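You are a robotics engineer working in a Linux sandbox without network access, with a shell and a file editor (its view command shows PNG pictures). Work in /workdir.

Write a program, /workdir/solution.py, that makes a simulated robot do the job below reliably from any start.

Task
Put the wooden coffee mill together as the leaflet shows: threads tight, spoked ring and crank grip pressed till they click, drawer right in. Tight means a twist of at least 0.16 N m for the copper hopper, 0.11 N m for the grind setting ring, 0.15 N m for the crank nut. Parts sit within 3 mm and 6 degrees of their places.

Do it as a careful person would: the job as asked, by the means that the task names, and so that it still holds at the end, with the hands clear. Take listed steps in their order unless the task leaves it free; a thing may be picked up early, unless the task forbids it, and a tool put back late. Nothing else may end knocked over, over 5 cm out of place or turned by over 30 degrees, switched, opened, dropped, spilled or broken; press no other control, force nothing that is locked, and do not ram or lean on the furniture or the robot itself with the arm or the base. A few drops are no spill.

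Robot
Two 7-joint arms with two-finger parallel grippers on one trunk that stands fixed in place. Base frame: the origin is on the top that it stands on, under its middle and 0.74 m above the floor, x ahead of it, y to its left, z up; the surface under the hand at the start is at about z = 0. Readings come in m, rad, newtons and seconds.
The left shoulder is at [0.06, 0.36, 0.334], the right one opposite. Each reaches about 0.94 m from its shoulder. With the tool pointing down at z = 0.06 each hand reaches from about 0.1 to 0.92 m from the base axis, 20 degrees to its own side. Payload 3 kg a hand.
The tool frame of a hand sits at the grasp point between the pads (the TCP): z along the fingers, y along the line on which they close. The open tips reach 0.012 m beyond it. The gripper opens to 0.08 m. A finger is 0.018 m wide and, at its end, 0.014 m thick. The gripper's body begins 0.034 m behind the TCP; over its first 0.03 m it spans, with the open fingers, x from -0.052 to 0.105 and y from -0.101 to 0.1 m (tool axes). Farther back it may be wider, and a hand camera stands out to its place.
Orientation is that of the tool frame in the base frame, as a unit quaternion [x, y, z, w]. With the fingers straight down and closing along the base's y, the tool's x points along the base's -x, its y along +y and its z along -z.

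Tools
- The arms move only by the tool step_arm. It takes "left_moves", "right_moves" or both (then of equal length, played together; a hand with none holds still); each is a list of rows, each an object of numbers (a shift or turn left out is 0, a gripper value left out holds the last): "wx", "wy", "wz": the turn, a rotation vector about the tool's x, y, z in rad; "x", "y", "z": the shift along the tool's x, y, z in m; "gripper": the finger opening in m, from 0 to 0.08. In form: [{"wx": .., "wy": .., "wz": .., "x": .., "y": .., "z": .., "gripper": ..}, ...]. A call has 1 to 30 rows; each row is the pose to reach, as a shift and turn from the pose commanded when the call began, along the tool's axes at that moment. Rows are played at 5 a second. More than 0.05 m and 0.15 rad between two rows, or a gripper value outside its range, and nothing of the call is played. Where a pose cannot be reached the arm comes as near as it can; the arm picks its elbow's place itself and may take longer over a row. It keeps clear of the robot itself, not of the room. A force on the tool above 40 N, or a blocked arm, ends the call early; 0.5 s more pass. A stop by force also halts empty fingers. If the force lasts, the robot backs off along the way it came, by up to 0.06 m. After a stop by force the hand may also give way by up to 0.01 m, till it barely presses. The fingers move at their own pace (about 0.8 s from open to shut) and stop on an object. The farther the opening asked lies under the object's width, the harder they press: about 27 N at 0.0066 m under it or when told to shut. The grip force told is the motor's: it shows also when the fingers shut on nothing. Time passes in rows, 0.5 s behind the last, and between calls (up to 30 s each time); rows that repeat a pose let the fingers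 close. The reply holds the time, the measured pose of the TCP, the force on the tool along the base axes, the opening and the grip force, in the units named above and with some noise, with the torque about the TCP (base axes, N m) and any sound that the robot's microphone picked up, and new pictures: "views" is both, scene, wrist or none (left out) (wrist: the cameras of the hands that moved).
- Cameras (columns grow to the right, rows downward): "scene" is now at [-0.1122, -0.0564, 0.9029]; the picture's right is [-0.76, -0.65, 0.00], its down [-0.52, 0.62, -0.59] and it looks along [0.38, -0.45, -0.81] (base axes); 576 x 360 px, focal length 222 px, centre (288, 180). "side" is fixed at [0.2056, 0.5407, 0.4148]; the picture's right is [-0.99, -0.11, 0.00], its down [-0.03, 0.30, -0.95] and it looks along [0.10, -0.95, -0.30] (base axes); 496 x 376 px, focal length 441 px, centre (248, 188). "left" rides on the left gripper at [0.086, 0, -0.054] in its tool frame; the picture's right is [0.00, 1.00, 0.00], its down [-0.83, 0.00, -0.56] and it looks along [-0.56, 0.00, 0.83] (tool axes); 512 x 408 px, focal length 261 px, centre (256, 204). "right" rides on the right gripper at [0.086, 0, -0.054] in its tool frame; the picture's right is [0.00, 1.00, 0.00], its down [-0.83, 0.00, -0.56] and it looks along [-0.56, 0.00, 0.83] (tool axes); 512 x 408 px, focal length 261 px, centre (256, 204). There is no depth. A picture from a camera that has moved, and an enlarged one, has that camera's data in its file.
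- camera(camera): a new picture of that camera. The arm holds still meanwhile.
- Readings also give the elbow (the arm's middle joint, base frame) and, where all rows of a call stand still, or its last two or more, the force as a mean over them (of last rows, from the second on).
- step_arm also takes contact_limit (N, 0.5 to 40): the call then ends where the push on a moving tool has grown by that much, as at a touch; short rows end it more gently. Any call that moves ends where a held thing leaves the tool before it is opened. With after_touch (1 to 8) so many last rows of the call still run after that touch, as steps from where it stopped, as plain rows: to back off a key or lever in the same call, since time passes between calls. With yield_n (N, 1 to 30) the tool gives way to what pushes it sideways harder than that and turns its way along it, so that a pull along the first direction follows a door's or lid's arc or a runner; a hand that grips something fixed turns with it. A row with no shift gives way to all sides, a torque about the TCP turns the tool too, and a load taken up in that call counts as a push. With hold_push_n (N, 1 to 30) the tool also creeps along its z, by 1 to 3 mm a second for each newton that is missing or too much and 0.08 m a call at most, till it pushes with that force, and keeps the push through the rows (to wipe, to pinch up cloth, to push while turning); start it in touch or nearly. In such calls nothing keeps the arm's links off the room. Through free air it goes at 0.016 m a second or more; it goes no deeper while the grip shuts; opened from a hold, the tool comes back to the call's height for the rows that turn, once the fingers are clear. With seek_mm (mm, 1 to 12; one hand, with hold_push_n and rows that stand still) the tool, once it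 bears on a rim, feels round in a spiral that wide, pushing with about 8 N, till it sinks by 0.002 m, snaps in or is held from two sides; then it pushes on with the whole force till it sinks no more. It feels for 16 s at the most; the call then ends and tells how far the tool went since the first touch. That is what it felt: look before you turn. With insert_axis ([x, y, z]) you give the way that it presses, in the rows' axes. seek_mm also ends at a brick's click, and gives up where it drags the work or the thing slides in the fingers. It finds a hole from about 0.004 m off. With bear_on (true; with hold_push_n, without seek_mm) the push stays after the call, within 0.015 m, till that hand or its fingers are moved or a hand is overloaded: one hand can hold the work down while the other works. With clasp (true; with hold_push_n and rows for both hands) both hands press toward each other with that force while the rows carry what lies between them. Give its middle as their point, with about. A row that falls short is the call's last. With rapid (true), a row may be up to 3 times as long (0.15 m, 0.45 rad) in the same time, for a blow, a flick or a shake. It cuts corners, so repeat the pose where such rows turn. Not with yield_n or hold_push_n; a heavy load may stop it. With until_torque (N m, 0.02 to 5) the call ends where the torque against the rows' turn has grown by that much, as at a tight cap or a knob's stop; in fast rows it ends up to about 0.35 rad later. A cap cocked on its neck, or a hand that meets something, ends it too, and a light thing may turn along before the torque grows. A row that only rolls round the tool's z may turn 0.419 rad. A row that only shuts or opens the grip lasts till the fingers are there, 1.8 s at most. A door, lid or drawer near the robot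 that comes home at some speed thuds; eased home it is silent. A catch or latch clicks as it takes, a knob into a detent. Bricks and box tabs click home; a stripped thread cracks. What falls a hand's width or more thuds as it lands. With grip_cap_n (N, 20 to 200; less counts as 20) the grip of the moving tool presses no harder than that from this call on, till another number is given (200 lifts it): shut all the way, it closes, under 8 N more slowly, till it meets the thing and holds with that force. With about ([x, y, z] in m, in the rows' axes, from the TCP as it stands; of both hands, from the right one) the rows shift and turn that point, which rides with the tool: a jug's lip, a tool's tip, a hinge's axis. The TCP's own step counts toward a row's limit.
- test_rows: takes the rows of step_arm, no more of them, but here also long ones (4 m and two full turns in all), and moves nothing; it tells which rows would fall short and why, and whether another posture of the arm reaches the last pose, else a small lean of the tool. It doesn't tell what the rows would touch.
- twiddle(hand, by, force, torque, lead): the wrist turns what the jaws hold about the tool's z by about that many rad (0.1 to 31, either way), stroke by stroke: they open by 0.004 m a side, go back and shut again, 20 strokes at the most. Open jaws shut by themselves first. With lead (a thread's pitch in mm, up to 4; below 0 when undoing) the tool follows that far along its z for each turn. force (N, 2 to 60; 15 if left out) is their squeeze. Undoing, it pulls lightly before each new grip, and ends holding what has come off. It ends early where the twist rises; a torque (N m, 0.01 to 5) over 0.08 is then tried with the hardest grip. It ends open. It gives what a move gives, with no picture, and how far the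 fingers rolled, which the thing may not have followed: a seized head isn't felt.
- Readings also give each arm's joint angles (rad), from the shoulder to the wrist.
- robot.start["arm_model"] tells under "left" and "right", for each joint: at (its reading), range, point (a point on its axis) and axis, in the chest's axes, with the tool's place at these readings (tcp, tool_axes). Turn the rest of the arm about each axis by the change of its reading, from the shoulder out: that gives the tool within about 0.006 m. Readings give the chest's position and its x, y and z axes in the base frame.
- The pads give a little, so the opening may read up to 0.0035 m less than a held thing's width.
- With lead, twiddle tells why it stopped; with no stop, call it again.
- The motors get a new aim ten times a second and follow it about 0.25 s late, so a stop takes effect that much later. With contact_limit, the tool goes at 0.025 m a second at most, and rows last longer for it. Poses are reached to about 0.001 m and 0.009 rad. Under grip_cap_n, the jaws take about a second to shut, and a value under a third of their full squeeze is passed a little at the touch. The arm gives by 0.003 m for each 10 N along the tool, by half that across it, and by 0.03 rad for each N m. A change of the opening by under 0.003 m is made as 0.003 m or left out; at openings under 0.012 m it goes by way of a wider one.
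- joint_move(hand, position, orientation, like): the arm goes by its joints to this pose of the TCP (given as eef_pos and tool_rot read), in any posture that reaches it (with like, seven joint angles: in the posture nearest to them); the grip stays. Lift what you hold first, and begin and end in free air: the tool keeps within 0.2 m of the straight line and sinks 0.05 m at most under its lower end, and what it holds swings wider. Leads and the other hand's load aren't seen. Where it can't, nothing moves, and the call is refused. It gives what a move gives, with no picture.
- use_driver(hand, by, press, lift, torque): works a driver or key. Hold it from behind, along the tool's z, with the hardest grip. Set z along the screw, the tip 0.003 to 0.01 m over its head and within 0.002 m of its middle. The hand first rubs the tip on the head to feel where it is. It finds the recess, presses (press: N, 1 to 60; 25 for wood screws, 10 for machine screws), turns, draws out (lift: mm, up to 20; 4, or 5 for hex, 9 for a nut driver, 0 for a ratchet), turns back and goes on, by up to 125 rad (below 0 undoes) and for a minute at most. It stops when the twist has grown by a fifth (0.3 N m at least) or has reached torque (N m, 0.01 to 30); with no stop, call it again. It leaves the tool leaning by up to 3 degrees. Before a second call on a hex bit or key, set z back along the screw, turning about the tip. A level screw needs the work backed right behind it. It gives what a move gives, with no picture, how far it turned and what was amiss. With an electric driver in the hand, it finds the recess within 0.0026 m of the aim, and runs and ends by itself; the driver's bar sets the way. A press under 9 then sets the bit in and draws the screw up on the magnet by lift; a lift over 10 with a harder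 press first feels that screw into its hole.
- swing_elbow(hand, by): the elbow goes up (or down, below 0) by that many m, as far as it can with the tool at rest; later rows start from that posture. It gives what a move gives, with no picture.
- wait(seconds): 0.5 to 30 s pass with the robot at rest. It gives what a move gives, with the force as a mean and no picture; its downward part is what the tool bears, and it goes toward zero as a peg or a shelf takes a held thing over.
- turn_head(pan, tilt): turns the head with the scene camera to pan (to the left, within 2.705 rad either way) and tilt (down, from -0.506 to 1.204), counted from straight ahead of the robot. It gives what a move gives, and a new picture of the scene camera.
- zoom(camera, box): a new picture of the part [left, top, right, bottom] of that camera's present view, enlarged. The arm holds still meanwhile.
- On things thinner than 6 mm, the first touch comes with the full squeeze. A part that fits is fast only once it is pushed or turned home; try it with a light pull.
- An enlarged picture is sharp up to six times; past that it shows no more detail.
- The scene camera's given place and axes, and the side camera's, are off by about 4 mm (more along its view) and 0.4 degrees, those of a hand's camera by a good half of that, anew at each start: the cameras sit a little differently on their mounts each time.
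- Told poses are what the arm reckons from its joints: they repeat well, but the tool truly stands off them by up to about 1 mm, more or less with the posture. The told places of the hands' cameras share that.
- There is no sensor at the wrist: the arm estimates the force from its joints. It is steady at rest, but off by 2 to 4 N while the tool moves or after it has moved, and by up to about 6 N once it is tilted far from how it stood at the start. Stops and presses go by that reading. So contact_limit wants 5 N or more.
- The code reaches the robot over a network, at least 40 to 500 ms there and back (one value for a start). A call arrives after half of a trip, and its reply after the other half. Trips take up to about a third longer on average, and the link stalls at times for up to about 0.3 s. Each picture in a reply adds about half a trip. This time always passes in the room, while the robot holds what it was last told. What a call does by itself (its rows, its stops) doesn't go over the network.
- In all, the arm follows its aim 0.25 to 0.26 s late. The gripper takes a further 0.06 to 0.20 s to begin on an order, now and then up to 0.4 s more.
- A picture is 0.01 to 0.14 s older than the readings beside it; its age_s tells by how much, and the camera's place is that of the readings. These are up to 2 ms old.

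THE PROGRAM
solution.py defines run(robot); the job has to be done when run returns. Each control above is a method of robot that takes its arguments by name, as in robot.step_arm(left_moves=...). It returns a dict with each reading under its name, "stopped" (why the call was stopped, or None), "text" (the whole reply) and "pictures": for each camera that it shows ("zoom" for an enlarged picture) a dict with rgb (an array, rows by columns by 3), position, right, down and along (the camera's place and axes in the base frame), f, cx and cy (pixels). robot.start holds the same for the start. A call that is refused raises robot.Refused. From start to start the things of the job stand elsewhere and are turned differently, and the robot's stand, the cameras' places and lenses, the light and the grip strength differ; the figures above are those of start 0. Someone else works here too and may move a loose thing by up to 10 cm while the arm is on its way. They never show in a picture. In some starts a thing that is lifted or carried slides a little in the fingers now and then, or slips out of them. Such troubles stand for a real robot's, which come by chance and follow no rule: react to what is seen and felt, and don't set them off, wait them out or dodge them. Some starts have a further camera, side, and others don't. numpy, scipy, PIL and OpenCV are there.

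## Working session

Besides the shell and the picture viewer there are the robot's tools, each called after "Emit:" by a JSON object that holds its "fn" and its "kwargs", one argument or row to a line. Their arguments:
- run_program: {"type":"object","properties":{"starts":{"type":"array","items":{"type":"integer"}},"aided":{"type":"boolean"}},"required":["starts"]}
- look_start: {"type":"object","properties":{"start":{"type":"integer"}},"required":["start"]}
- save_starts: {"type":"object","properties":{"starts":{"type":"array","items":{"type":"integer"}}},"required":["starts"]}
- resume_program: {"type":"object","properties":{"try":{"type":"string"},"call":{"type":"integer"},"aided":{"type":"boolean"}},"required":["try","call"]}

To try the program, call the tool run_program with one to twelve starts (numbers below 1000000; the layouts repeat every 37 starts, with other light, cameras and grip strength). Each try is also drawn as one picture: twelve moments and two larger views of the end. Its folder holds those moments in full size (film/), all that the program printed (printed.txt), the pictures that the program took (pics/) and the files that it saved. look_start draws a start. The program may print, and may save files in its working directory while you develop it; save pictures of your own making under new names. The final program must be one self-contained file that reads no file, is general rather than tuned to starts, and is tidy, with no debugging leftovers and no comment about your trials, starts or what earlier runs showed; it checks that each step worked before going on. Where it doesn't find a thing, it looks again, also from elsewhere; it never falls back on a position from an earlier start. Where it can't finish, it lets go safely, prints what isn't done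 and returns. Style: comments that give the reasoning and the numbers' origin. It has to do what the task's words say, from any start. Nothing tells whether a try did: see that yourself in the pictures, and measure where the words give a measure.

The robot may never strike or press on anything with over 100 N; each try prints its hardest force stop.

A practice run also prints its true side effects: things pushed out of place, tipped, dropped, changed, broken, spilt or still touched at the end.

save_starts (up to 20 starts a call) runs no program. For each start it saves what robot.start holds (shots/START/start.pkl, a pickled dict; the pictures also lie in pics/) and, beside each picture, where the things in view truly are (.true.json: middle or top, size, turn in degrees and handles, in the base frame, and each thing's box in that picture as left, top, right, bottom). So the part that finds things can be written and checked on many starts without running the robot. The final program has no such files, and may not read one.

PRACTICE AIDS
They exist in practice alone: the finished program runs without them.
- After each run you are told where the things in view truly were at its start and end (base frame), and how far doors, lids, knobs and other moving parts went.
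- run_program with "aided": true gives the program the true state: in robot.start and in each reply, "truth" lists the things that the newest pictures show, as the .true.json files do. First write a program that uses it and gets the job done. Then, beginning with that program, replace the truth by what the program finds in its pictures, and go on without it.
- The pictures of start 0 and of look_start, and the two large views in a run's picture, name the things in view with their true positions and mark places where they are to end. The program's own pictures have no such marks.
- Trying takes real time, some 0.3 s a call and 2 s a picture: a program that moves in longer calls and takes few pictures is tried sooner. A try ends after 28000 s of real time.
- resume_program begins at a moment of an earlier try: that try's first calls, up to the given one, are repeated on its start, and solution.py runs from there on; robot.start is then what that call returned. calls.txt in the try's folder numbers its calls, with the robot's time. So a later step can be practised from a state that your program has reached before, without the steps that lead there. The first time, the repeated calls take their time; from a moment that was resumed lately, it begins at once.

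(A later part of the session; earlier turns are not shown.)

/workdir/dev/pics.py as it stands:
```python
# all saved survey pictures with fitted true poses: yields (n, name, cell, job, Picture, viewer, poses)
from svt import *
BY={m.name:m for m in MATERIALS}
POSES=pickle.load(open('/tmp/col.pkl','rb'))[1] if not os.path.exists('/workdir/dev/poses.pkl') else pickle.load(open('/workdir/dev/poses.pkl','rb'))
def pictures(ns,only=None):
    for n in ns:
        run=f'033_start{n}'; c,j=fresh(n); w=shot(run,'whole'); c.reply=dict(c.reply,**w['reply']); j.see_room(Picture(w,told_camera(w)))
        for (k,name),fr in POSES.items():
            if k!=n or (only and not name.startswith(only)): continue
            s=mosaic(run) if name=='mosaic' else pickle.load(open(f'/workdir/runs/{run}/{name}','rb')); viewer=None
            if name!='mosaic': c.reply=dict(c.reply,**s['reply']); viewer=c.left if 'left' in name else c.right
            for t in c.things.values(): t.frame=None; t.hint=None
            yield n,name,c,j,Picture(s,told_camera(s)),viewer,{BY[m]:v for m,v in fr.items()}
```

```bash
cd /workdir/dev; (HINT=1 OMP_NUM_THREADS=1 python3 sct2.py 0 1 16 20 22 23 24 26 36 > /tmp/a.txt 2>&1 &) ; cat src/55_planning.py
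```

```text
# --------------------------------------------------------------------------------------
# Planning: which arm takes a part, by which hold, and what has to be moved first.
# Costs are on the scale of Arm.strain, where an easy posture costs about 1.
# --------------------------------------------------------------------------------------
PAD = np.array([(x, 0, z) for x in np.linspace(-8.4, 8.4, 7) for z in np.linspace(-5.6, 12, 11)]) * MM
YAWS = np.arange(0, 360, 20) * DEG
HAND_GAP = 2.5 * MM         # least room between the hand and a thing beside it
LOAD_GAP = 6 * MM           # the same for a load, of which only points on the skin are checked
LIFT = 0.08                 # from this height above its grasp the camera has a part in the middle
CLEARING_COST = 2.5         # for each part that has to be put aside first
STAGING_COST = 2.5          # for setting the part itself down and taking it anew


class Hold:
    """One way to grasp a part: the tool's pose in the part's frame, and the width there."""

    def __init__(self, tool, width, cost):
        self.tool, self.width, self.cost = tool, width, cost
        self.opening = min(width + 14 * MM, OPEN)
        self.lean = tilt_of(tool @ np.diag([1, -1, -1, 1]))


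def holds(width, band, pitches, at=(0, 0), yaws=(0,), cost=0.0):
    """Holds whose pads reach down to the foot of a band of heights (mm) and bear on it at a place.

    The pitches (degrees) come in the order of preference."""
    found = []
    for yaw, (rank, pitch) in itertools.product(yaws, enumerate(pitches)):
        rot = hand_rot(yaw * DEG, pitch * DEG)
        pad = PAD @ rot.T
        height = band[0] * MM - pad[:, 2].min()
        bearing = pad[pad[:, 2] + height <= band[1] * MM].mean(0)
        place = np.r_[np.array(at) * MM - bearing[:2], height]
        found.append(Hold(pose(place, rot), width * MM, cost + 0.3 * rank))
    return found


# Up to 55 degrees a hold can put a part on the mill; the steeper ones are for lying parts.
LEANS = (0, 20, -20, 35, -35, 45, -45, 55, -55, 70, -70, 88, -88)

# The band of each hold is what stays free once the part is on the mill. Over the shaft,
# whose tip would meet the palm, the planner finds that only the leaning holds will do.
HOLDS = {
    MILL: holds(51.2, (71.5, 80), (0,), yaws=range(0, 360, 30)),
    DRAWER: [hold for side in (1, -1) for hold in
             holds(74, (12, 34), side * np.array([15, 30, 0]), (0, -20), (-90 * side,))
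             + holds(3.7, (17, 34), side * np.array([15, 30, 0]), (35.15, -18), (-90 * side,), 1.5)
             + holds(3.7, (17, 34), side * np.array([15, 30, 0]), (-35.15, -18), (-90 * side,), 1.5)
             + holds(74, (12, 34), side * np.array([-15, -30]), (0, 10), (-90 * side,), 2.0)
             + holds(3.7, (17, 34), (0, 20, -20), (0, 54.65), (90 + 90 * side,), 2.0)],
    BURR: holds(42, (11, 19), LEANS),
    SHAFT: holds(8, (84, 103), LEANS),
    HOPPER: holds(59.2, (32, 54), (40, 35, 45, 0, 20, -20, -45, 55, 88, -88)),
    SPOKED: holds(23.2, (12.5, 20), (35, 45, 0, 20, -20, -45)),
    BUSH: holds(20, (17, 23), LEANS),
    SETTING: holds(39.8, (9, 20), LEANS),
    SPACER: holds(20, (1.5, 9), LEANS),
    # With its arm towards the camera the crank hides the shaft.
    CRANK: holds(18, (1.5, 10), (0, 20, -20)) + holds(18, (1.5, 10), (0, 20, -20), yaws=(180,), cost=2.0),
    NUT: holds(24.4, (4.5, 14), LEANS),
    # The ball sits where the pads' grooves cross, 3 mm beyond the TCP.
    GRIP: [Hold(pose((0, 0, 0.0235), hand_rot(0, pitch * DEG)) @ pose((0, 0, -0.003)), 0.0288, 0.3 * rank)
           for rank, pitch in enumerate(LEANS)],
}


# Holds that only serve to put a part elsewhere: the crank by its pin, a lying part by its ends.
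SPARE_HOLDS = {model: [Hold(pose((0.003, 0, model.height / 2), turn(1, -np.pi / 2) @ turn(2, side)),
                            model.height, 2.0) for side in (np.pi / 2, -np.pi / 2)]
               for model in (BURR, HOPPER, BUSH, SETTING, SPACER, NUT, GRIP)}
SPARE_HOLDS[CRANK] = holds(7, (11, 23), (0, 20), (72, 0), range(0, 360, 30), 2.0)


def way_down(tool, rise):
    return [shifted(tool, rise * UP), tool]


def cheapest(options):
    return min(filter(None, options), key=lambda option: option.cost, default=None)


class Planner:
    def __init__(self, cell):
        self.cell = cell

    def best_way(self, arm, ways, opening, thing=None, in_hand=None, may_clear=False, other_joints=REST):
        """The cheapest of several ways (lists of tool poses), or None.

        thing is what the hand is after, and in_hand its pose if it is carried. With may_clear,
        loose parts in the way only add to the cost and are named."""
        cell = self.cell
        others = cell.standing([thing])
        movable = cell.loose() if may_clear else []
        rated = []
        for way in ways:
            tools = along(way, 0.015, 0.2)
            balls = swept(tools, arm.hand_balls(opening, loaded=False))
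            if (balls[:, 2] < balls[:, 3] - 0.5 * MM).any():
                continue
            gaps = cell.gaps(balls, others)
            if in_hand is not None:
                skin = np.c_[thing.model.skin, np.full(len(thing.model.skin), LOAD_GAP - HAND_GAP)]
                load = swept(np.array(tools) @ in_hand, skin)
                for other, gap in cell.gaps(load, [t for t in others if t not in cell.fitted]).items():
                    gaps[other] = min(gap, gaps[other])
                balls = np.vstack([balls, load])
            in_way = [other for other in gaps if gaps[other] < HAND_GAP]
            if all(other in movable for other in in_way):
                tightest = min(gap for other, gap in gaps.items() if other not in in_way)
                rated.append(SimpleNamespace(cost=CLEARING_COST * len(in_way) + 100 * max(0.012 - tightest, 0),
                                             arm=arm, tools=way, in_way=in_way, room=balls))
        best, blocks = None, cell.blocks()
        for option in sorted(rated, key=lambda option: option.cost):
            if best and best.cost < option.cost + 1.4:
                break
            posture = arm.best_posture(option.tools, blocks, other_joints)
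            if posture:
                option.cost, option.posture = option.cost + posture[0], posture[1]
                best = cheapest([best, option])
        return best

    def best_grasp(self, arm, thing, frame, hold, may_clear):
        # The pads have to be at one height; a lying round part is counted round from its top.
        first = np.arctan2(frame[2, 1], frame[2, 0]) if tilt_of(frame) > 0.5 else 0
        turns = first + YAWS if thing.model.round else [0]
        tools = [frame @ upright(0, 0, 0, spin) @ hold.tool for spin in turns]
        tools = [tool for tool in tools if tool[2, 2] < -0.5 and abs(tool[2, 1]) < 0.25]
        # On a thin lying part the pads stop just short of the table.
        tools = [shifted(tool, np.clip(1.2 * MM - carry(tool, PAD)[:, 2].min(), 0, 5 * MM) * UP) for tool in tools]
        grasp = self.best_way(arm, [way_down(tool, LIFT) for tool in tools], hold.opening, thing, may_clear=may_clear)
        if grasp:
            grasp.hold, grasp.in_hand = hold, inverse(grasp.tools[-1]) @ frame
            grasp.cost += hold.cost
        return grasp

    def plan(self, thing, options, work, arms, may_clear=True):
        """Chooses the arm and hold with which a part is taken and its work is done.

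        work(grasp) gives the ways that do the work with the tool at that pose on the part.
        Gives the best grasp that suits the work (or None) and the best use for each arm and hold."""
        best, uses = None, []
        for hold, arm in itertools.product(sorted(options, key=lambda h: h.cost), arms[::-1]):
            if best and best.cost < hold.cost + 2.6:
                break
            use = self.best_way(arm, work(hold.tool), hold.opening, thing, inverse(hold.tool), may_clear)
            if use:
                use.hold = hold
                uses.append(use)
                grasp = self.best_grasp(arm, thing, thing.frame, hold, may_clear)
                if grasp:
                    grasp.cost, grasp.use = grasp.cost + use.cost, use
                    best = cheapest([best, grasp])
        return best, sorted(uses, key=lambda use: use.cost + use.hold.cost)

    def spots(self, thing, keep_clear):
        """Places on the job's side of the tape where a part can be put, the best first."""
        cell, model = self.cell, thing.model
        grid = np.array([(x, y, 0.01) for x in np.arange(0.12, 0.58, 0.015)
                         for y in np.arange(cell.wall + 0.08, cell.tape, 0.015)])
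        reach = model.size / 2 if thing.lies else norm((model.skin - model.middle)[:, :2]).max()
        beside = Blocks(cell.fixtures + [block for other in cell.standing([thing]) for block in other.blocks])
        room = beside.distance(grid) - reach
        for balls in keep_clear:
            low = balls[balls[:, 2] - balls[:, 3] < model.height + 0.01]
            if len(low):
                room = np.minimum(room, cKDTree(low[:, :2]).query(grid[:, :2])[0] - reach - low[:, 3].mean())
        # An arm works best some 0.42 m from its shoulder; 45 mm round a part let the fingers in.
        awkward = np.min([abs(norm((grid - arm.shoulder)[:, :2]) - 0.42) for arm in cell.arms], 0)
        merit = np.minimum(room, 0.045) - 0.15 * awkward - 0.03 * norm(grid - cell.mill.middle)
        chosen = []
        for k in np.argsort(-merit):
            if room[k] > 0.012 and all(norm(grid[k] - other) > 0.04 for other in chosen):
                chosen.append(grid[k])
        return [upright(*place[:2]) for place in chosen]

    def plan_move(self, thing, keep_clear, suits=lambda frame: True, may_clear=True):
        """A grasp and a use that set a part down at a free spot that suits.

        A lying part is stood up if that can be done, else it is laid down again."""
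        model = thing.model
        grasps = [self.best_grasp(arm, thing, thing.frame, hold, may_clear)
                  for hold in HOLDS[model] + SPARE_HOLDS.get(model, []) for arm in self.cell.arms]
        grasps = sorted(filter(None, grasps), key=lambda grasp: grasp.cost)
        for rot in [np.eye(3)] * (model is not SHAFT) + [thing.frame[:3, :3]] * bool(thing.lies):
            rest = model.resting(rot)
            able = [grasp for grasp in grasps if (rest @ inverse(grasp.in_hand))[2, 2] < -0.5]
            able = [grasp for grasp in able if len(grasp.in_way) == len(able[0].in_way)][:5]
            for spot in self.spots(thing, keep_clear)[:25] if able else []:
                frames = [spot @ upright(0, 0, 0, yaw) @ rest for yaw in YAWS[::2]]
                if model.round and rot[2, 2] == 1:
                    frames = frames if suits(frames[0]) else []
                else:
                    frames = [frame for frame in frames if suits(frame)]
                for grasp in able if frames else []:
                    grasp.work = lambda tool: [way_down(frame @ tool, LIFT) for frame in frames]
                    grasp.use = self.best_way(grasp.arm, grasp.work(inverse(grasp.in_hand)), grasp.hold.opening,
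                                              thing, grasp.in_hand)
                    if grasp.use and grasp.use.cost < 4:
                        return grasp
        return None
```

```bash
cd /workdir/dev; cat src/70_job.py
```

```text
# --------------------------------------------------------------------------------------
# The job, in the leaflet's order. Places are given on the mill.
# --------------------------------------------------------------------------------------
SEATS = {model: pose(np.array(place) * MM) for model, place in {
    DRAWER: (0, -20, 10), BURR: (0, 0, 70), SHAFT: (0, 0, 58), HOPPER: (0, 0, 70), SPOKED: (0, 0, 120),
    BUSH: (0, 0, 124.8), SETTING: (0, 0, 132), SPACER: (0, 0, 152), CRANK: (0, 0, 161),
    NUT: (0, 0, 171), GRIP: (72, 0, 171)}.items()}
# How far over its seat a part first meets something that guides it, and how far over it the
# part then comes to rest, on the start of its thread or on its catch (mm).
ENTRY = {BURR: 10, SHAFT: 12, HOPPER: 10, SPOKED: 5, BUSH: 47, SETTING: 8, SPACER: 20, CRANK: 22, NUT: 12, GRIP: 13}
RESTS = {HOPPER: 4.5, SPOKED: 1.6, SETTING: 4.5, NUT: 5.5, GRIP: 2}
PITCH = {HOPPER: 1.5 * MM, SETTING: 1.5 * MM, NUT: 0.8 * MM}
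STROKE, LAST_TURN = 2.0, 0.25        # rad
# Offsets (mm) for the tries after each look: along the camera's view, which is less sure, and across it.
PECKS = [[(0, 0), (0, 0)], [(0, 0), (0.9, 0), (-0.9, 0)], [(0, 0), (0, 0.8), (0, -0.8), (1.7, 0), (-1.7, 0)],
         [(0, 0), (0.9, 0.8), (-0.9, -0.8), (0.9, -0.8), (-0.9, 0.8)], [(0, 0), (2.5, 0), (-2.5, 0)],
         [(0, 0), (0, 1.6), (0, -1.6)]]
DROOP = swung(np.eye(4), np.array([0.009, 0, 0]), (0, 7 * DEG, 0))    # the crank, till its nut is tight


class Job(Finder):
    def on_mill(self, x, y, z):
        return carry(self.cell.mill.frame, np.array([x, y, z]) * MM)

    def foot(self, arm):
        """Where the load's origin is on the mill."""
        return (inverse(self.cell.mill.frame) @ arm.tool @ arm.in_hand)[:3, 3]

    def note_fitted(self, thing, on_mill):
        self.cell.fitted[thing] = on_mill
        self.cell.set_mill(self.cell.mill.frame)

    # ---- drawer ----
    def drawer_ways(self, grasp, mill=None):
        """Down in front of the opening, and in till the fingers are near the mill."""
        mill = self.cell.mill.frame if mill is None else mill
        return [[mill @ pose(np.array(place) * MM) @ grasp
                 for place in ((0, -116, 90), (0, -116, 11.5), (0, -59, 11.5))]]

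    def turn_mill(self):
        """Slides the mill round by its collar where it opens towards something that stays."""
        cell, mill, drawer = self.cell, self.cell.mill, self.cell.things[DRAWER]
        for _ in range(10):
            start, options = mill.frame, []

            def lane(frame):
                mill.frame = frame
                found = cheapest(self.best_way(arm, self.drawer_ways(hold.tool), hold.opening, drawer,
                                               inverse(hold.tool), True)
                                 for arm in cell.arms for hold in HOLDS[DRAWER] if hold.cost < 0.5)
                mill.frame = start
                return found

            if lane(start):
                return
            for yaw in np.array([25, -25, 45, -45, 65, -65, 90, -90]) * DEG:
                for shift in np.array([(0, 0, 0), (-20, 0, 0), (0, 20, 0), (0, -20, 0)]) * MM:
                    end = shifted(start @ upright(0, 0, 0, yaw), shift)
                    use = lane(end)
                    for arm, hold in itertools.product(cell.arms, HOLDS[MILL]) if use else []:
                        ways = [way_down(start @ hold.tool, LIFT) + way_down(end @ hold.tool, LIFT)[::-1]]
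                        way = self.best_way(arm, ways, hold.opening, mill, inverse(hold.tool), True)
                        if way:
                            way.cost += use.cost + 2 * abs(yaw)
                            way.hold, way.in_hand, way.end, way.use = hold, inverse(hold.tool), end, use
                            options.append(way)
                    if options:
                        break
                if options:
                    break
            way = cheapest(options)
            if way is None:
                break
            if way.in_way:
                self.move(way.in_way[0], [way.room, way.use.room])
                continue
            self.take(mill, way)
            way.arm.line(way.end @ way.hold.tool, 0.005)
            self.let_go(way.arm)
            way.arm.rise(LIFT)
            self.see_mill(way.arm)
        raise Trouble("there is no room in front of the mill for the drawer")

    def see_front(self, arms):
        return self.inspect(arms, yaw_of(self.cell.mill.frame) + np.array([90, 65, 115, 40, 140]) * DEG)

    def start_drawer(self, drawer):
        """Slides the drawer in as far as the fingers can go with it."""
        self.turn_mill()
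        grasp = self.prepare(drawer, HOLDS[DRAWER], self.drawer_ways, self.cell.arms)
        arm, back = grasp.arm, (0, DRAWER.high[1], 0)
        self.see_front([arm])       # now, since the drawer in the hand hides the mill
        self.take(drawer, grasp)
        self.bring(arm, self.drawer_ways)
        self.see_load(arm)
        arm.line(self.drawer_ways(inverse(arm.in_hand))[0][1], 0.015)
        arm.line(arm.putting(back, self.on_mill(0, -57, 11.5)))
        if self.feel(arm, arm.putting(back, self.on_mill(0, -2.5, 11.5))) > 5 * MM:
            arm.line(arm.putting(back, self.on_mill(0, -60, 11.5)), 0.01)
            raise Trouble("the drawer caught on its way in")
        self.let_go(arm)
        self.note_fitted(drawer, pose((0, -0.059, 0.010)))
        arm.rise(LIFT)

    def push_drawer(self, drawer):
        """Pushes the knob with shut fingers. The mill slides at 7 N, so this cannot force anything."""
        cell = self.cell

        def ways():
            # The pads' side is 9 mm from the TCP. At 38 mm the tips are level with the knob's middle.
            out = cell.fitted[drawer][1, 3] + DRAWER.low[1] - 0.02
            home = SEATS[DRAWER][1, 3] + DRAWER.low[1] - 0.009
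            return [[cell.mill.frame @ pose(place, hand_rot(side * np.pi / 2, -side * pitch * DEG))
                     for place in ((0, out, 0.11), (0, out, 0.038), (0, home + 2 * MM, 0.038))]
                    for side in (1, -1) for pitch in (0, 10, 20)]

        way = cheapest(self.best_way(arm, ways(), 0, drawer) for arm in cell.arms)
        if way:
            self.see_front([way.arm])
            way = self.best_way(way.arm, ways(), 0, drawer)
        if way is None:
            raise Trouble("no hand reaches the drawer's knob")
        arm = way.arm
        self.go(way)
        arm.fingers(0)
        self.feel(arm, way.tools[1])
        self.feel(arm, way.tools[2], 0.012)
        arm.line(way.tools[1], 0.02)
        arm.rise(LIFT, 0.02)
        self.note_fitted(drawer, SEATS[DRAWER])
        return arm

    # ---- parts that go on from above ----
    def seats(self, model):
        """The poses on the mill that a part may take."""
        if model is CRANK:
            # Any side of the square will do for now that leaves the left free for the stopping hand.
            seats = [upright(0, 0, 0, self.square + k * np.pi / 2) @ SEATS[CRANK] for k in range(4)]
            return [seat for seat in seats if (self.cell.mill.frame @ seat)[1, 0] < 0.3]
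        seat = SEATS[model]
        if model is GRIP:
            seat = upright(0, 0, 0, yaw_of(self.cell.fitted[self.cell.things[CRANK]])) @ seat
        return [seat @ upright(0, 0, 0, spin) for spin in YAWS]

    def work_on(self, model, rise):
        """The ways down to a part's seat; the hopper needs room for a stroke there, too."""
        twist = STROKE if model is HOPPER else 0

        def work(grasp):
            places = [self.cell.mill.frame @ seat for seat in self.seats(model)]
            return [way_down(place @ grasp, rise) + [place @ upright(0, 0, 0, -twist) @ grasp] for place in places]
        return work

    @staticmethod
    def holds_on(model):
        """twiddle needs the tool along the thread, and only the pads' grooves keep burr and grip upright."""
        return [hold for hold in HOLDS[model] if hold.lean < (1 if model in (BURR, SETTING, NUT, GRIP) else 56) * DEG]

    def arms_for(self, model):
        """Only the left hand has room to lie level at the crank, so the right one turns the nut."""
        return [self.cell.right] if model is NUT else self.cell.arms

    def see_guide(self, arm):
        """How far the shaft's tip or the crank's pin, which takes the load, is from where the mill puts it."""
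        cell = self.cell
        if SEATS[arm.load.model][2, 3] < SEATS[BUSH][2, 3]:
            return np.zeros(3)
        guide, tip = (CRANK, (CRANK_LENGTH, 0, 0.015)) if arm.load.model is GRIP else (SHAFT, (0, 0, 0.113))
        guide = cell.things[guide]
        picture = cell.look(arm, carry(guide.frame, tip), 0.035)
        cell.screen(picture, [guide], arm)
        start, _ = best_shift(picture, guide.model, guide.frame, np.eye(3)[:2], 3 * MM, 0.3 * MM)
        frame, share = fit(picture, guide.model, guide.frame, np.eye(4), [MM, MM, 0, 0, 0, 0], 0.6 * MM, start)
        return (frame - guide.frame)[:3, 3] * (share > GOOD_FIT)

    def lower_on(self, thing):
        """Fetches a part and lowers it till it rests; the hand still holds it then."""
        cell, model = self.cell, thing.model
        top = max(other.frame[2, 3] + other.model.height for other in cell.fitted)
        rise = top + 0.012 - SEATS[model][2, 3]
        work = self.work_on(model, rise)
        grasp = self.prepare(thing, self.holds_on(model), work, self.arms_for(model))
        self.take(thing, grasp)
        arm = grasp.arm
        way = self.bring(arm, work)
        planned = inverse(cell.mill.frame) @ way.tools[1] @ arm.in_hand
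        rest, taken = SEATS[model][2, 3] + RESTS.get(model, 0) * MM, arm.in_hand
        for offsets, askew in zip(PECKS, np.array([0, 0, 10, -10, 20, -20]) * DEG * (model is CRANK)):
            self.see_load(arm)
            # Heights are known better from the grasp than from the picture, unless the part has slid.
            if abs((arm.tool @ (arm.in_hand - taken))[2, 3]) > 1.5 * MM:
                taken = arm.in_hand
            self.see_mill(arm)
            on_mill = planned @ upright(0, 0, 0, askew)
            seat = shifted(cell.mill.frame @ on_mill, self.see_guide(arm))
            above = shifted(seat @ inverse(arm.in_hand), rise * UP)
            if tilt_of(inverse(above) @ way.tools[0]) > 4 * DEG and not self.best_way(
                    arm, [way_down(seat @ inverse(arm.in_hand), rise)], arm.hold.opening, thing, arm.in_hand):
                raise Trouble(f"the {thing} has swung round in the fingers")
            arm.line(shifted(above, -5 * MM * UP))
            sideways, stuck = unit(arm.tool[:3, 1] * (1, 1, 0)), None
            # If it lands on a rim, it is lifted a little and tried a millimetre or two aside.
            for forward, aside in np.array(offsets) * MM:
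                aim = np.r_[seat[:2, 3], rest - 3 * MM] + forward * np.cross(sideways, UP) + aside * sideways
                if stuck:
                    arm.line(arm.putting((0, 0, 0), np.r_[aim[:2], stuck + 2.5 * MM]))
                self.feel(arm, arm.putting((0, 0, 0), aim), 0.1 if stuck else (ENTRY[model] + 7) * MM)
                stuck = (arm.tool @ arm.in_hand)[2, 3]
                if (arm.tool @ taken)[2, 3] < rest + (2 if model in (SPOKED, SETTING) else 3) * MM:
                    self.note_fitted(thing, on_mill @ DROOP if model is CRANK else on_mill)
                    return arm
            arm.line(above, 0.01)
        raise Trouble(f"the {thing} does not go down to its place")

    def leave(self, arm):
        self.let_go(arm)
        self.cell.set_mill(self.cell.mill.frame)
        arm.rise(0.07, 0.02)

    # ---- threads and catches ----
    def screw_by_strokes(self, arm):
        """Screws the hopper down with the leaning hand, which twiddle cannot do.

        The torque reading drifts as the arm moves, so a stop counts only if the next try
        ends at once, too."""
        axis, first = self.on_mill(0, 0, 100), arm.command

        def at(angle, before):
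            sunk = min(PITCH[HOPPER] * (before + angle) / (2 * np.pi), RESTS[HOPPER] * MM)
            return shifted(swung(first, axis, -angle * UP), -sunk * UP)

        for done in np.arange(0, 5 * 2 * np.pi, STROKE):
            angle, last_stop = 0.0, -np.inf
            while angle < STROKE - 0.05:
                step = 0.02 if angle - last_stop < 0.15 else 0.1
                angles = np.arange(angle + step, STROKE + step / 2, step)[:20]
                stopped = arm.play([at(a, done) for a in angles], until_torque=0.3)["stopped"]
                angle = -rotvec_of(arm.tool[:3, :3] @ first[:3, :3].T)[2] if stopped else angles[-1]
                if stopped and angle - last_stop < 0.1:
                    return
                last_stop = angle if stopped else last_stop
            arm.fingers(arm.hold.opening)
            arm.line(at(0, done + STROKE))
            arm.fingers(0)
        raise Trouble("the hopper does not get tight")

    def twiddle(self, arm, torque):
        """Runs a thread down. A call ends after a minute, and a stop counts only if the next try ends at once."""
        model, rolled = arm.load.model, 0.0
        while rolled < (RESTS[model] * MM / PITCH[model] + 3) * 2 * np.pi:
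            reply = self.cell.call("twiddle", hand=arm.side, by=31, force=15, torque=torque, lead=PITCH[model] / MM)
            arm.expect(arm.tool, True)
            rolled += max(reply["fingers rolled"], 2)
            if reply["stopped"] and reply["fingers rolled"] < 1.5:
                break
        # The torque reading is off by as much as the thread needs. A last turn with the hardest grip
        # does not go by it: the pads slip on the nut at 0.3 N m, the spoked ring in the hopper at 0.2.
        arm.fingers(arm.hold.opening)
        arm.line(arm.command @ upright(0, 0, 0, -LAST_TURN))
        arm.fingers(0, grip_cap_n=200)
        arm.play(between(arm.command, arm.command @ upright(0, 0, 0, LAST_TURN), 1, 0.03))

    def clicked(self):
        return bool(re.search("snap|click", " ".join(self.cell.sounds)))

    def press(self, arm):
        """Pushes straight down, two millimetres at a time, till the catch is heard."""
        self.cell.sounds.clear()
        for _ in range(20):      # a stretched arm gives by nearly 1 mm for each newton
            stopped = arm.play([shifted(arm.command, -0.5 * MM * k * UP) for k in range(1, 5)])["stopped"]
            if self.clicked():
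                return
            if stopped or arm.reading("wrist_force")[2] > 36:
                break
        raise Trouble("no click was heard")

    def press_ring(self):
        """Presses the spoked ring home with the finger tips, on its hub or on what sits on that."""
        cell = self.cell
        top, opening = next((cell.things[model], opening) for model, opening in
                            ((SETTING, 0.031), (BUSH, 0.012), (SPOKED, 0.015)) if cell.things[model] in cell.fitted)

        def ways():
            tips = carry(top.frame, (0, 0, top.model.height + FINGER_TIP + 5 * MM))
            return [way_down(pose(tips, hand_rot(yaw)), 0.06) for yaw in YAWS]

        way = cheapest(self.best_way(arm, ways(), opening, top) for arm in cell.arms)
        if way is None:
            raise Trouble("no hand gets above the spoked ring")
        arm = way.arm
        self.go(way)
        arm.fingers(OPEN)
        self.see_mill(arm)
        arm.fingers(opening)
        tool = pose(ways()[0][1][:3, 3], way.tools[1][:3, :3])
        arm.line(shifted(tool, 0.045 * UP))
        try:
            self.feel(arm, shifted(tool, -7 * MM * UP), 0.012)
            self.press(arm)
        finally:
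            arm.rise(0.06, 0.02)

    # ---- crank ----
    def see_square(self):
        """Looks how the shaft's square stands; the shaft turns freely and has been brushed."""
        cell = self.cell
        arm, _ = self.inspect(cell.arms)
        frame = cell.things[SHAFT].frame @ upright(0, 0, 0, -yaw_of(cell.fitted[cell.things[SHAFT]]))
        picture = cell.look(arm, carry(frame, SQUARE.middle), 0.03)
        cell.screen(picture, [], arm)
        frame, _ = best_turn(picture, SQUARE, frame, frame[:3, 3], np.arange(-45, 45, 3) * DEG, 1.5 * MM, 0.2 * MM)
        self.square = yaw_of(inverse(cell.mill.frame) @ frame)
        return picture, frame

    def see_crank(self, arms):
        """Looks which way the crank points; gives the angle from the leaflet's direction."""
        cell, crank, grip = self.cell, self.cell.things[CRANK], self.cell.things[GRIP]
        arm, _ = self.inspect(arms)
        turning = [thing for thing in (crank, grip) if thing in cell.fitted]
        picture = cell.look(arm, self.on_mill(0, 0, 170), 0.18)
        cell.screen(picture, turning, arm)
        model = joined("crank", [(thing.model, inverse(crank.frame) @ thing.frame) for thing in turning])
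        axis = self.on_mill(0, 0, 166)
        frame, _ = best_turn(picture, model, crank.frame, axis, np.arange(0, 360, 2.5) * DEG, 0, 2 * MM)
        frame, share = fit(picture, model, frame, pose(axis), [0.5 * MM] * 3 + [1 * DEG, 1 * DEG, 3 * DEG])
        if share < GOOD_FIT:
            raise Trouble("the crank is not seen on the shaft")
        change = upright(0, 0, 0, yaw_of(frame) - yaw_of(crank.frame))
        for thing in turning:
            self.note_fitted(thing, change @ cell.fitted[thing])
        return yaw_of(cell.fitted[crank])

    def stop_crank(self, arm):
        """Holds the other hand's shut fingers into the crank's circle, level, under the turning hand.

        Without that, shaft and crank go round with the nut."""
        cell, helper = self.cell, arm.other
        crank = cell.things[CRANK].frame[:3, 0]
        ways = []
        for heading, pitch in itertools.product(YAWS, np.array([-90, -100, -80, 90, 100]) * DEG):
            rot = hand_rot(heading, pitch)
            inward = unit(rot[:, 2] * (1, 1, 0))
            if -inward @ crank < np.cos(30 * DEG):
                tool = pose(self.on_mill(0, 0, 163) - CRANK_LENGTH * inward, rot)
                ways.append([shifted(tool, -0.06 * inward), tool])
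        sweep = norm(HAND_BALLS[:, :2]) + HAND_BALLS[:, 3]
        cell.fixtures.append(round_block(pose(arm.tool[:3, 3]), sweep.max(), (0.027, 0.15)))
        try:
            way = self.best_way(helper, ways, 0, other_joints=arm.joints)
            if way is None:
                raise Trouble("the other hand does not reach the crank")
            helper.fingers(0)
            helper.travel(way.posture)
            self.feel(helper, way.tools[1])
        finally:
            cell.fixtures.pop()
        return way

    def aim_crank(self):
        """Turns the crank by its tight nut till it points as in the leaflet."""
        cell, nut, hold = self.cell, self.cell.things[NUT], HOLDS[NUT][0]
        for _ in range(4):
            angle = self.see_crank(cell.arms)
            if abs(angle) < 1.2 * DEG:
                return

            def ways():
                tools = [cell.mill.frame @ seat @ hold.tool for seat in self.seats(NUT)]
                return [way_down(tool, 0.06) + [tool @ upright(0, 0, 0, angle)] for tool in tools]

            way = cheapest(self.best_way(arm, ways(), hold.opening, nut) for arm in cell.arms)
            if way is None:
                break
            arm, on_mill = way.arm, inverse(cell.mill.frame) @ way.tools[1]
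            self.go(way)
            arm.fingers(hold.opening)
            self.see_mill(arm)
            self.close_on(nut, arm, hold, cell.mill.frame @ on_mill)
            arm.line(arm.command @ upright(0, 0, 0, angle))
            for thing in (cell.things[CRANK], cell.things[GRIP]):
                if thing in cell.fitted:
                    cell.fitted[thing] = upright(0, 0, 0, -angle) @ cell.fitted[thing]
            self.leave(arm)
        raise Trouble("the crank does not point as in the leaflet")

    def press_grip(self, grip):
        """Squeezes grip and crank between the fingers of a level hand.

        A push from above on the crank's end would lever the spoked ring out of its catch."""
        cell, crank = self.cell, self.cell.things[CRANK]
        top = GRIP.height + (CRANK.solids[0].half[2] * 2 + RESTS[GRIP] * MM / 2)
        opening = top + 0.018

        def way_in(rot):
            tool = pose(carry(crank.frame, (CRANK_LENGTH, 0, top / 2)), rot) @ pose((0, 0, -0.003))
            return [tool @ pose((0, 0, -0.06)), tool]

        rots = [turn(2, yaw_of(crank.frame) + swing * DEG) @ turn(1, -np.pi / 2) @ turn(2, side * np.pi / 2)
                for swing in range(-80, 81, 20) for side in (1, -1)]
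        way = cheapest(self.best_way(arm, [way_in(rot) for rot in rots], opening, grip) for arm in cell.arms)
        if way is None:
            raise Trouble("no hand lies level at the crank grip")
        arm = way.arm
        self.go(way)
        arm.fingers(opening)
        self.see_mill(arm)
        tool = way_in(way.tools[1][:3, :3])[1]
        if self.feel(arm, tool) < 2 * MM:
            cell.sounds.clear()
            arm.fingers(0, grip_cap_n=24)
            arm.fingers(opening, grip_cap_n=200)
        arm.line(way.tools[0], 0.015)
        if not self.clicked():
            raise Trouble("the crank grip did not click")

    def fit(self, thing):
        cell, model = self.cell, thing.model
        if model is DRAWER:
            self.start_drawer(thing)
            self.push_drawer(thing)
            return
        if model is CRANK:
            self.see_square()
        arm = self.lower_on(thing)
        if model is HOPPER:
            self.screw_by_strokes(arm)
        elif model is SPOKED:
            self.press(arm)
        elif model is SETTING:
            self.twiddle(arm, 0.2)
        elif model is NUT:
            way = self.stop_crank(arm)
            self.twiddle(arm, 0.25)
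            way.arm.line(way.tools[0])
            way.arm.park()
            crank = cell.things[CRANK]
            self.note_fitted(crank, cell.fitted[crank] @ inverse(DROOP))
        self.leave(arm)
        if model is NUT:
            self.see_crank(cell.arms)
        if model is GRIP:
            self.press_grip(thing)
            self.aim_crank()
```

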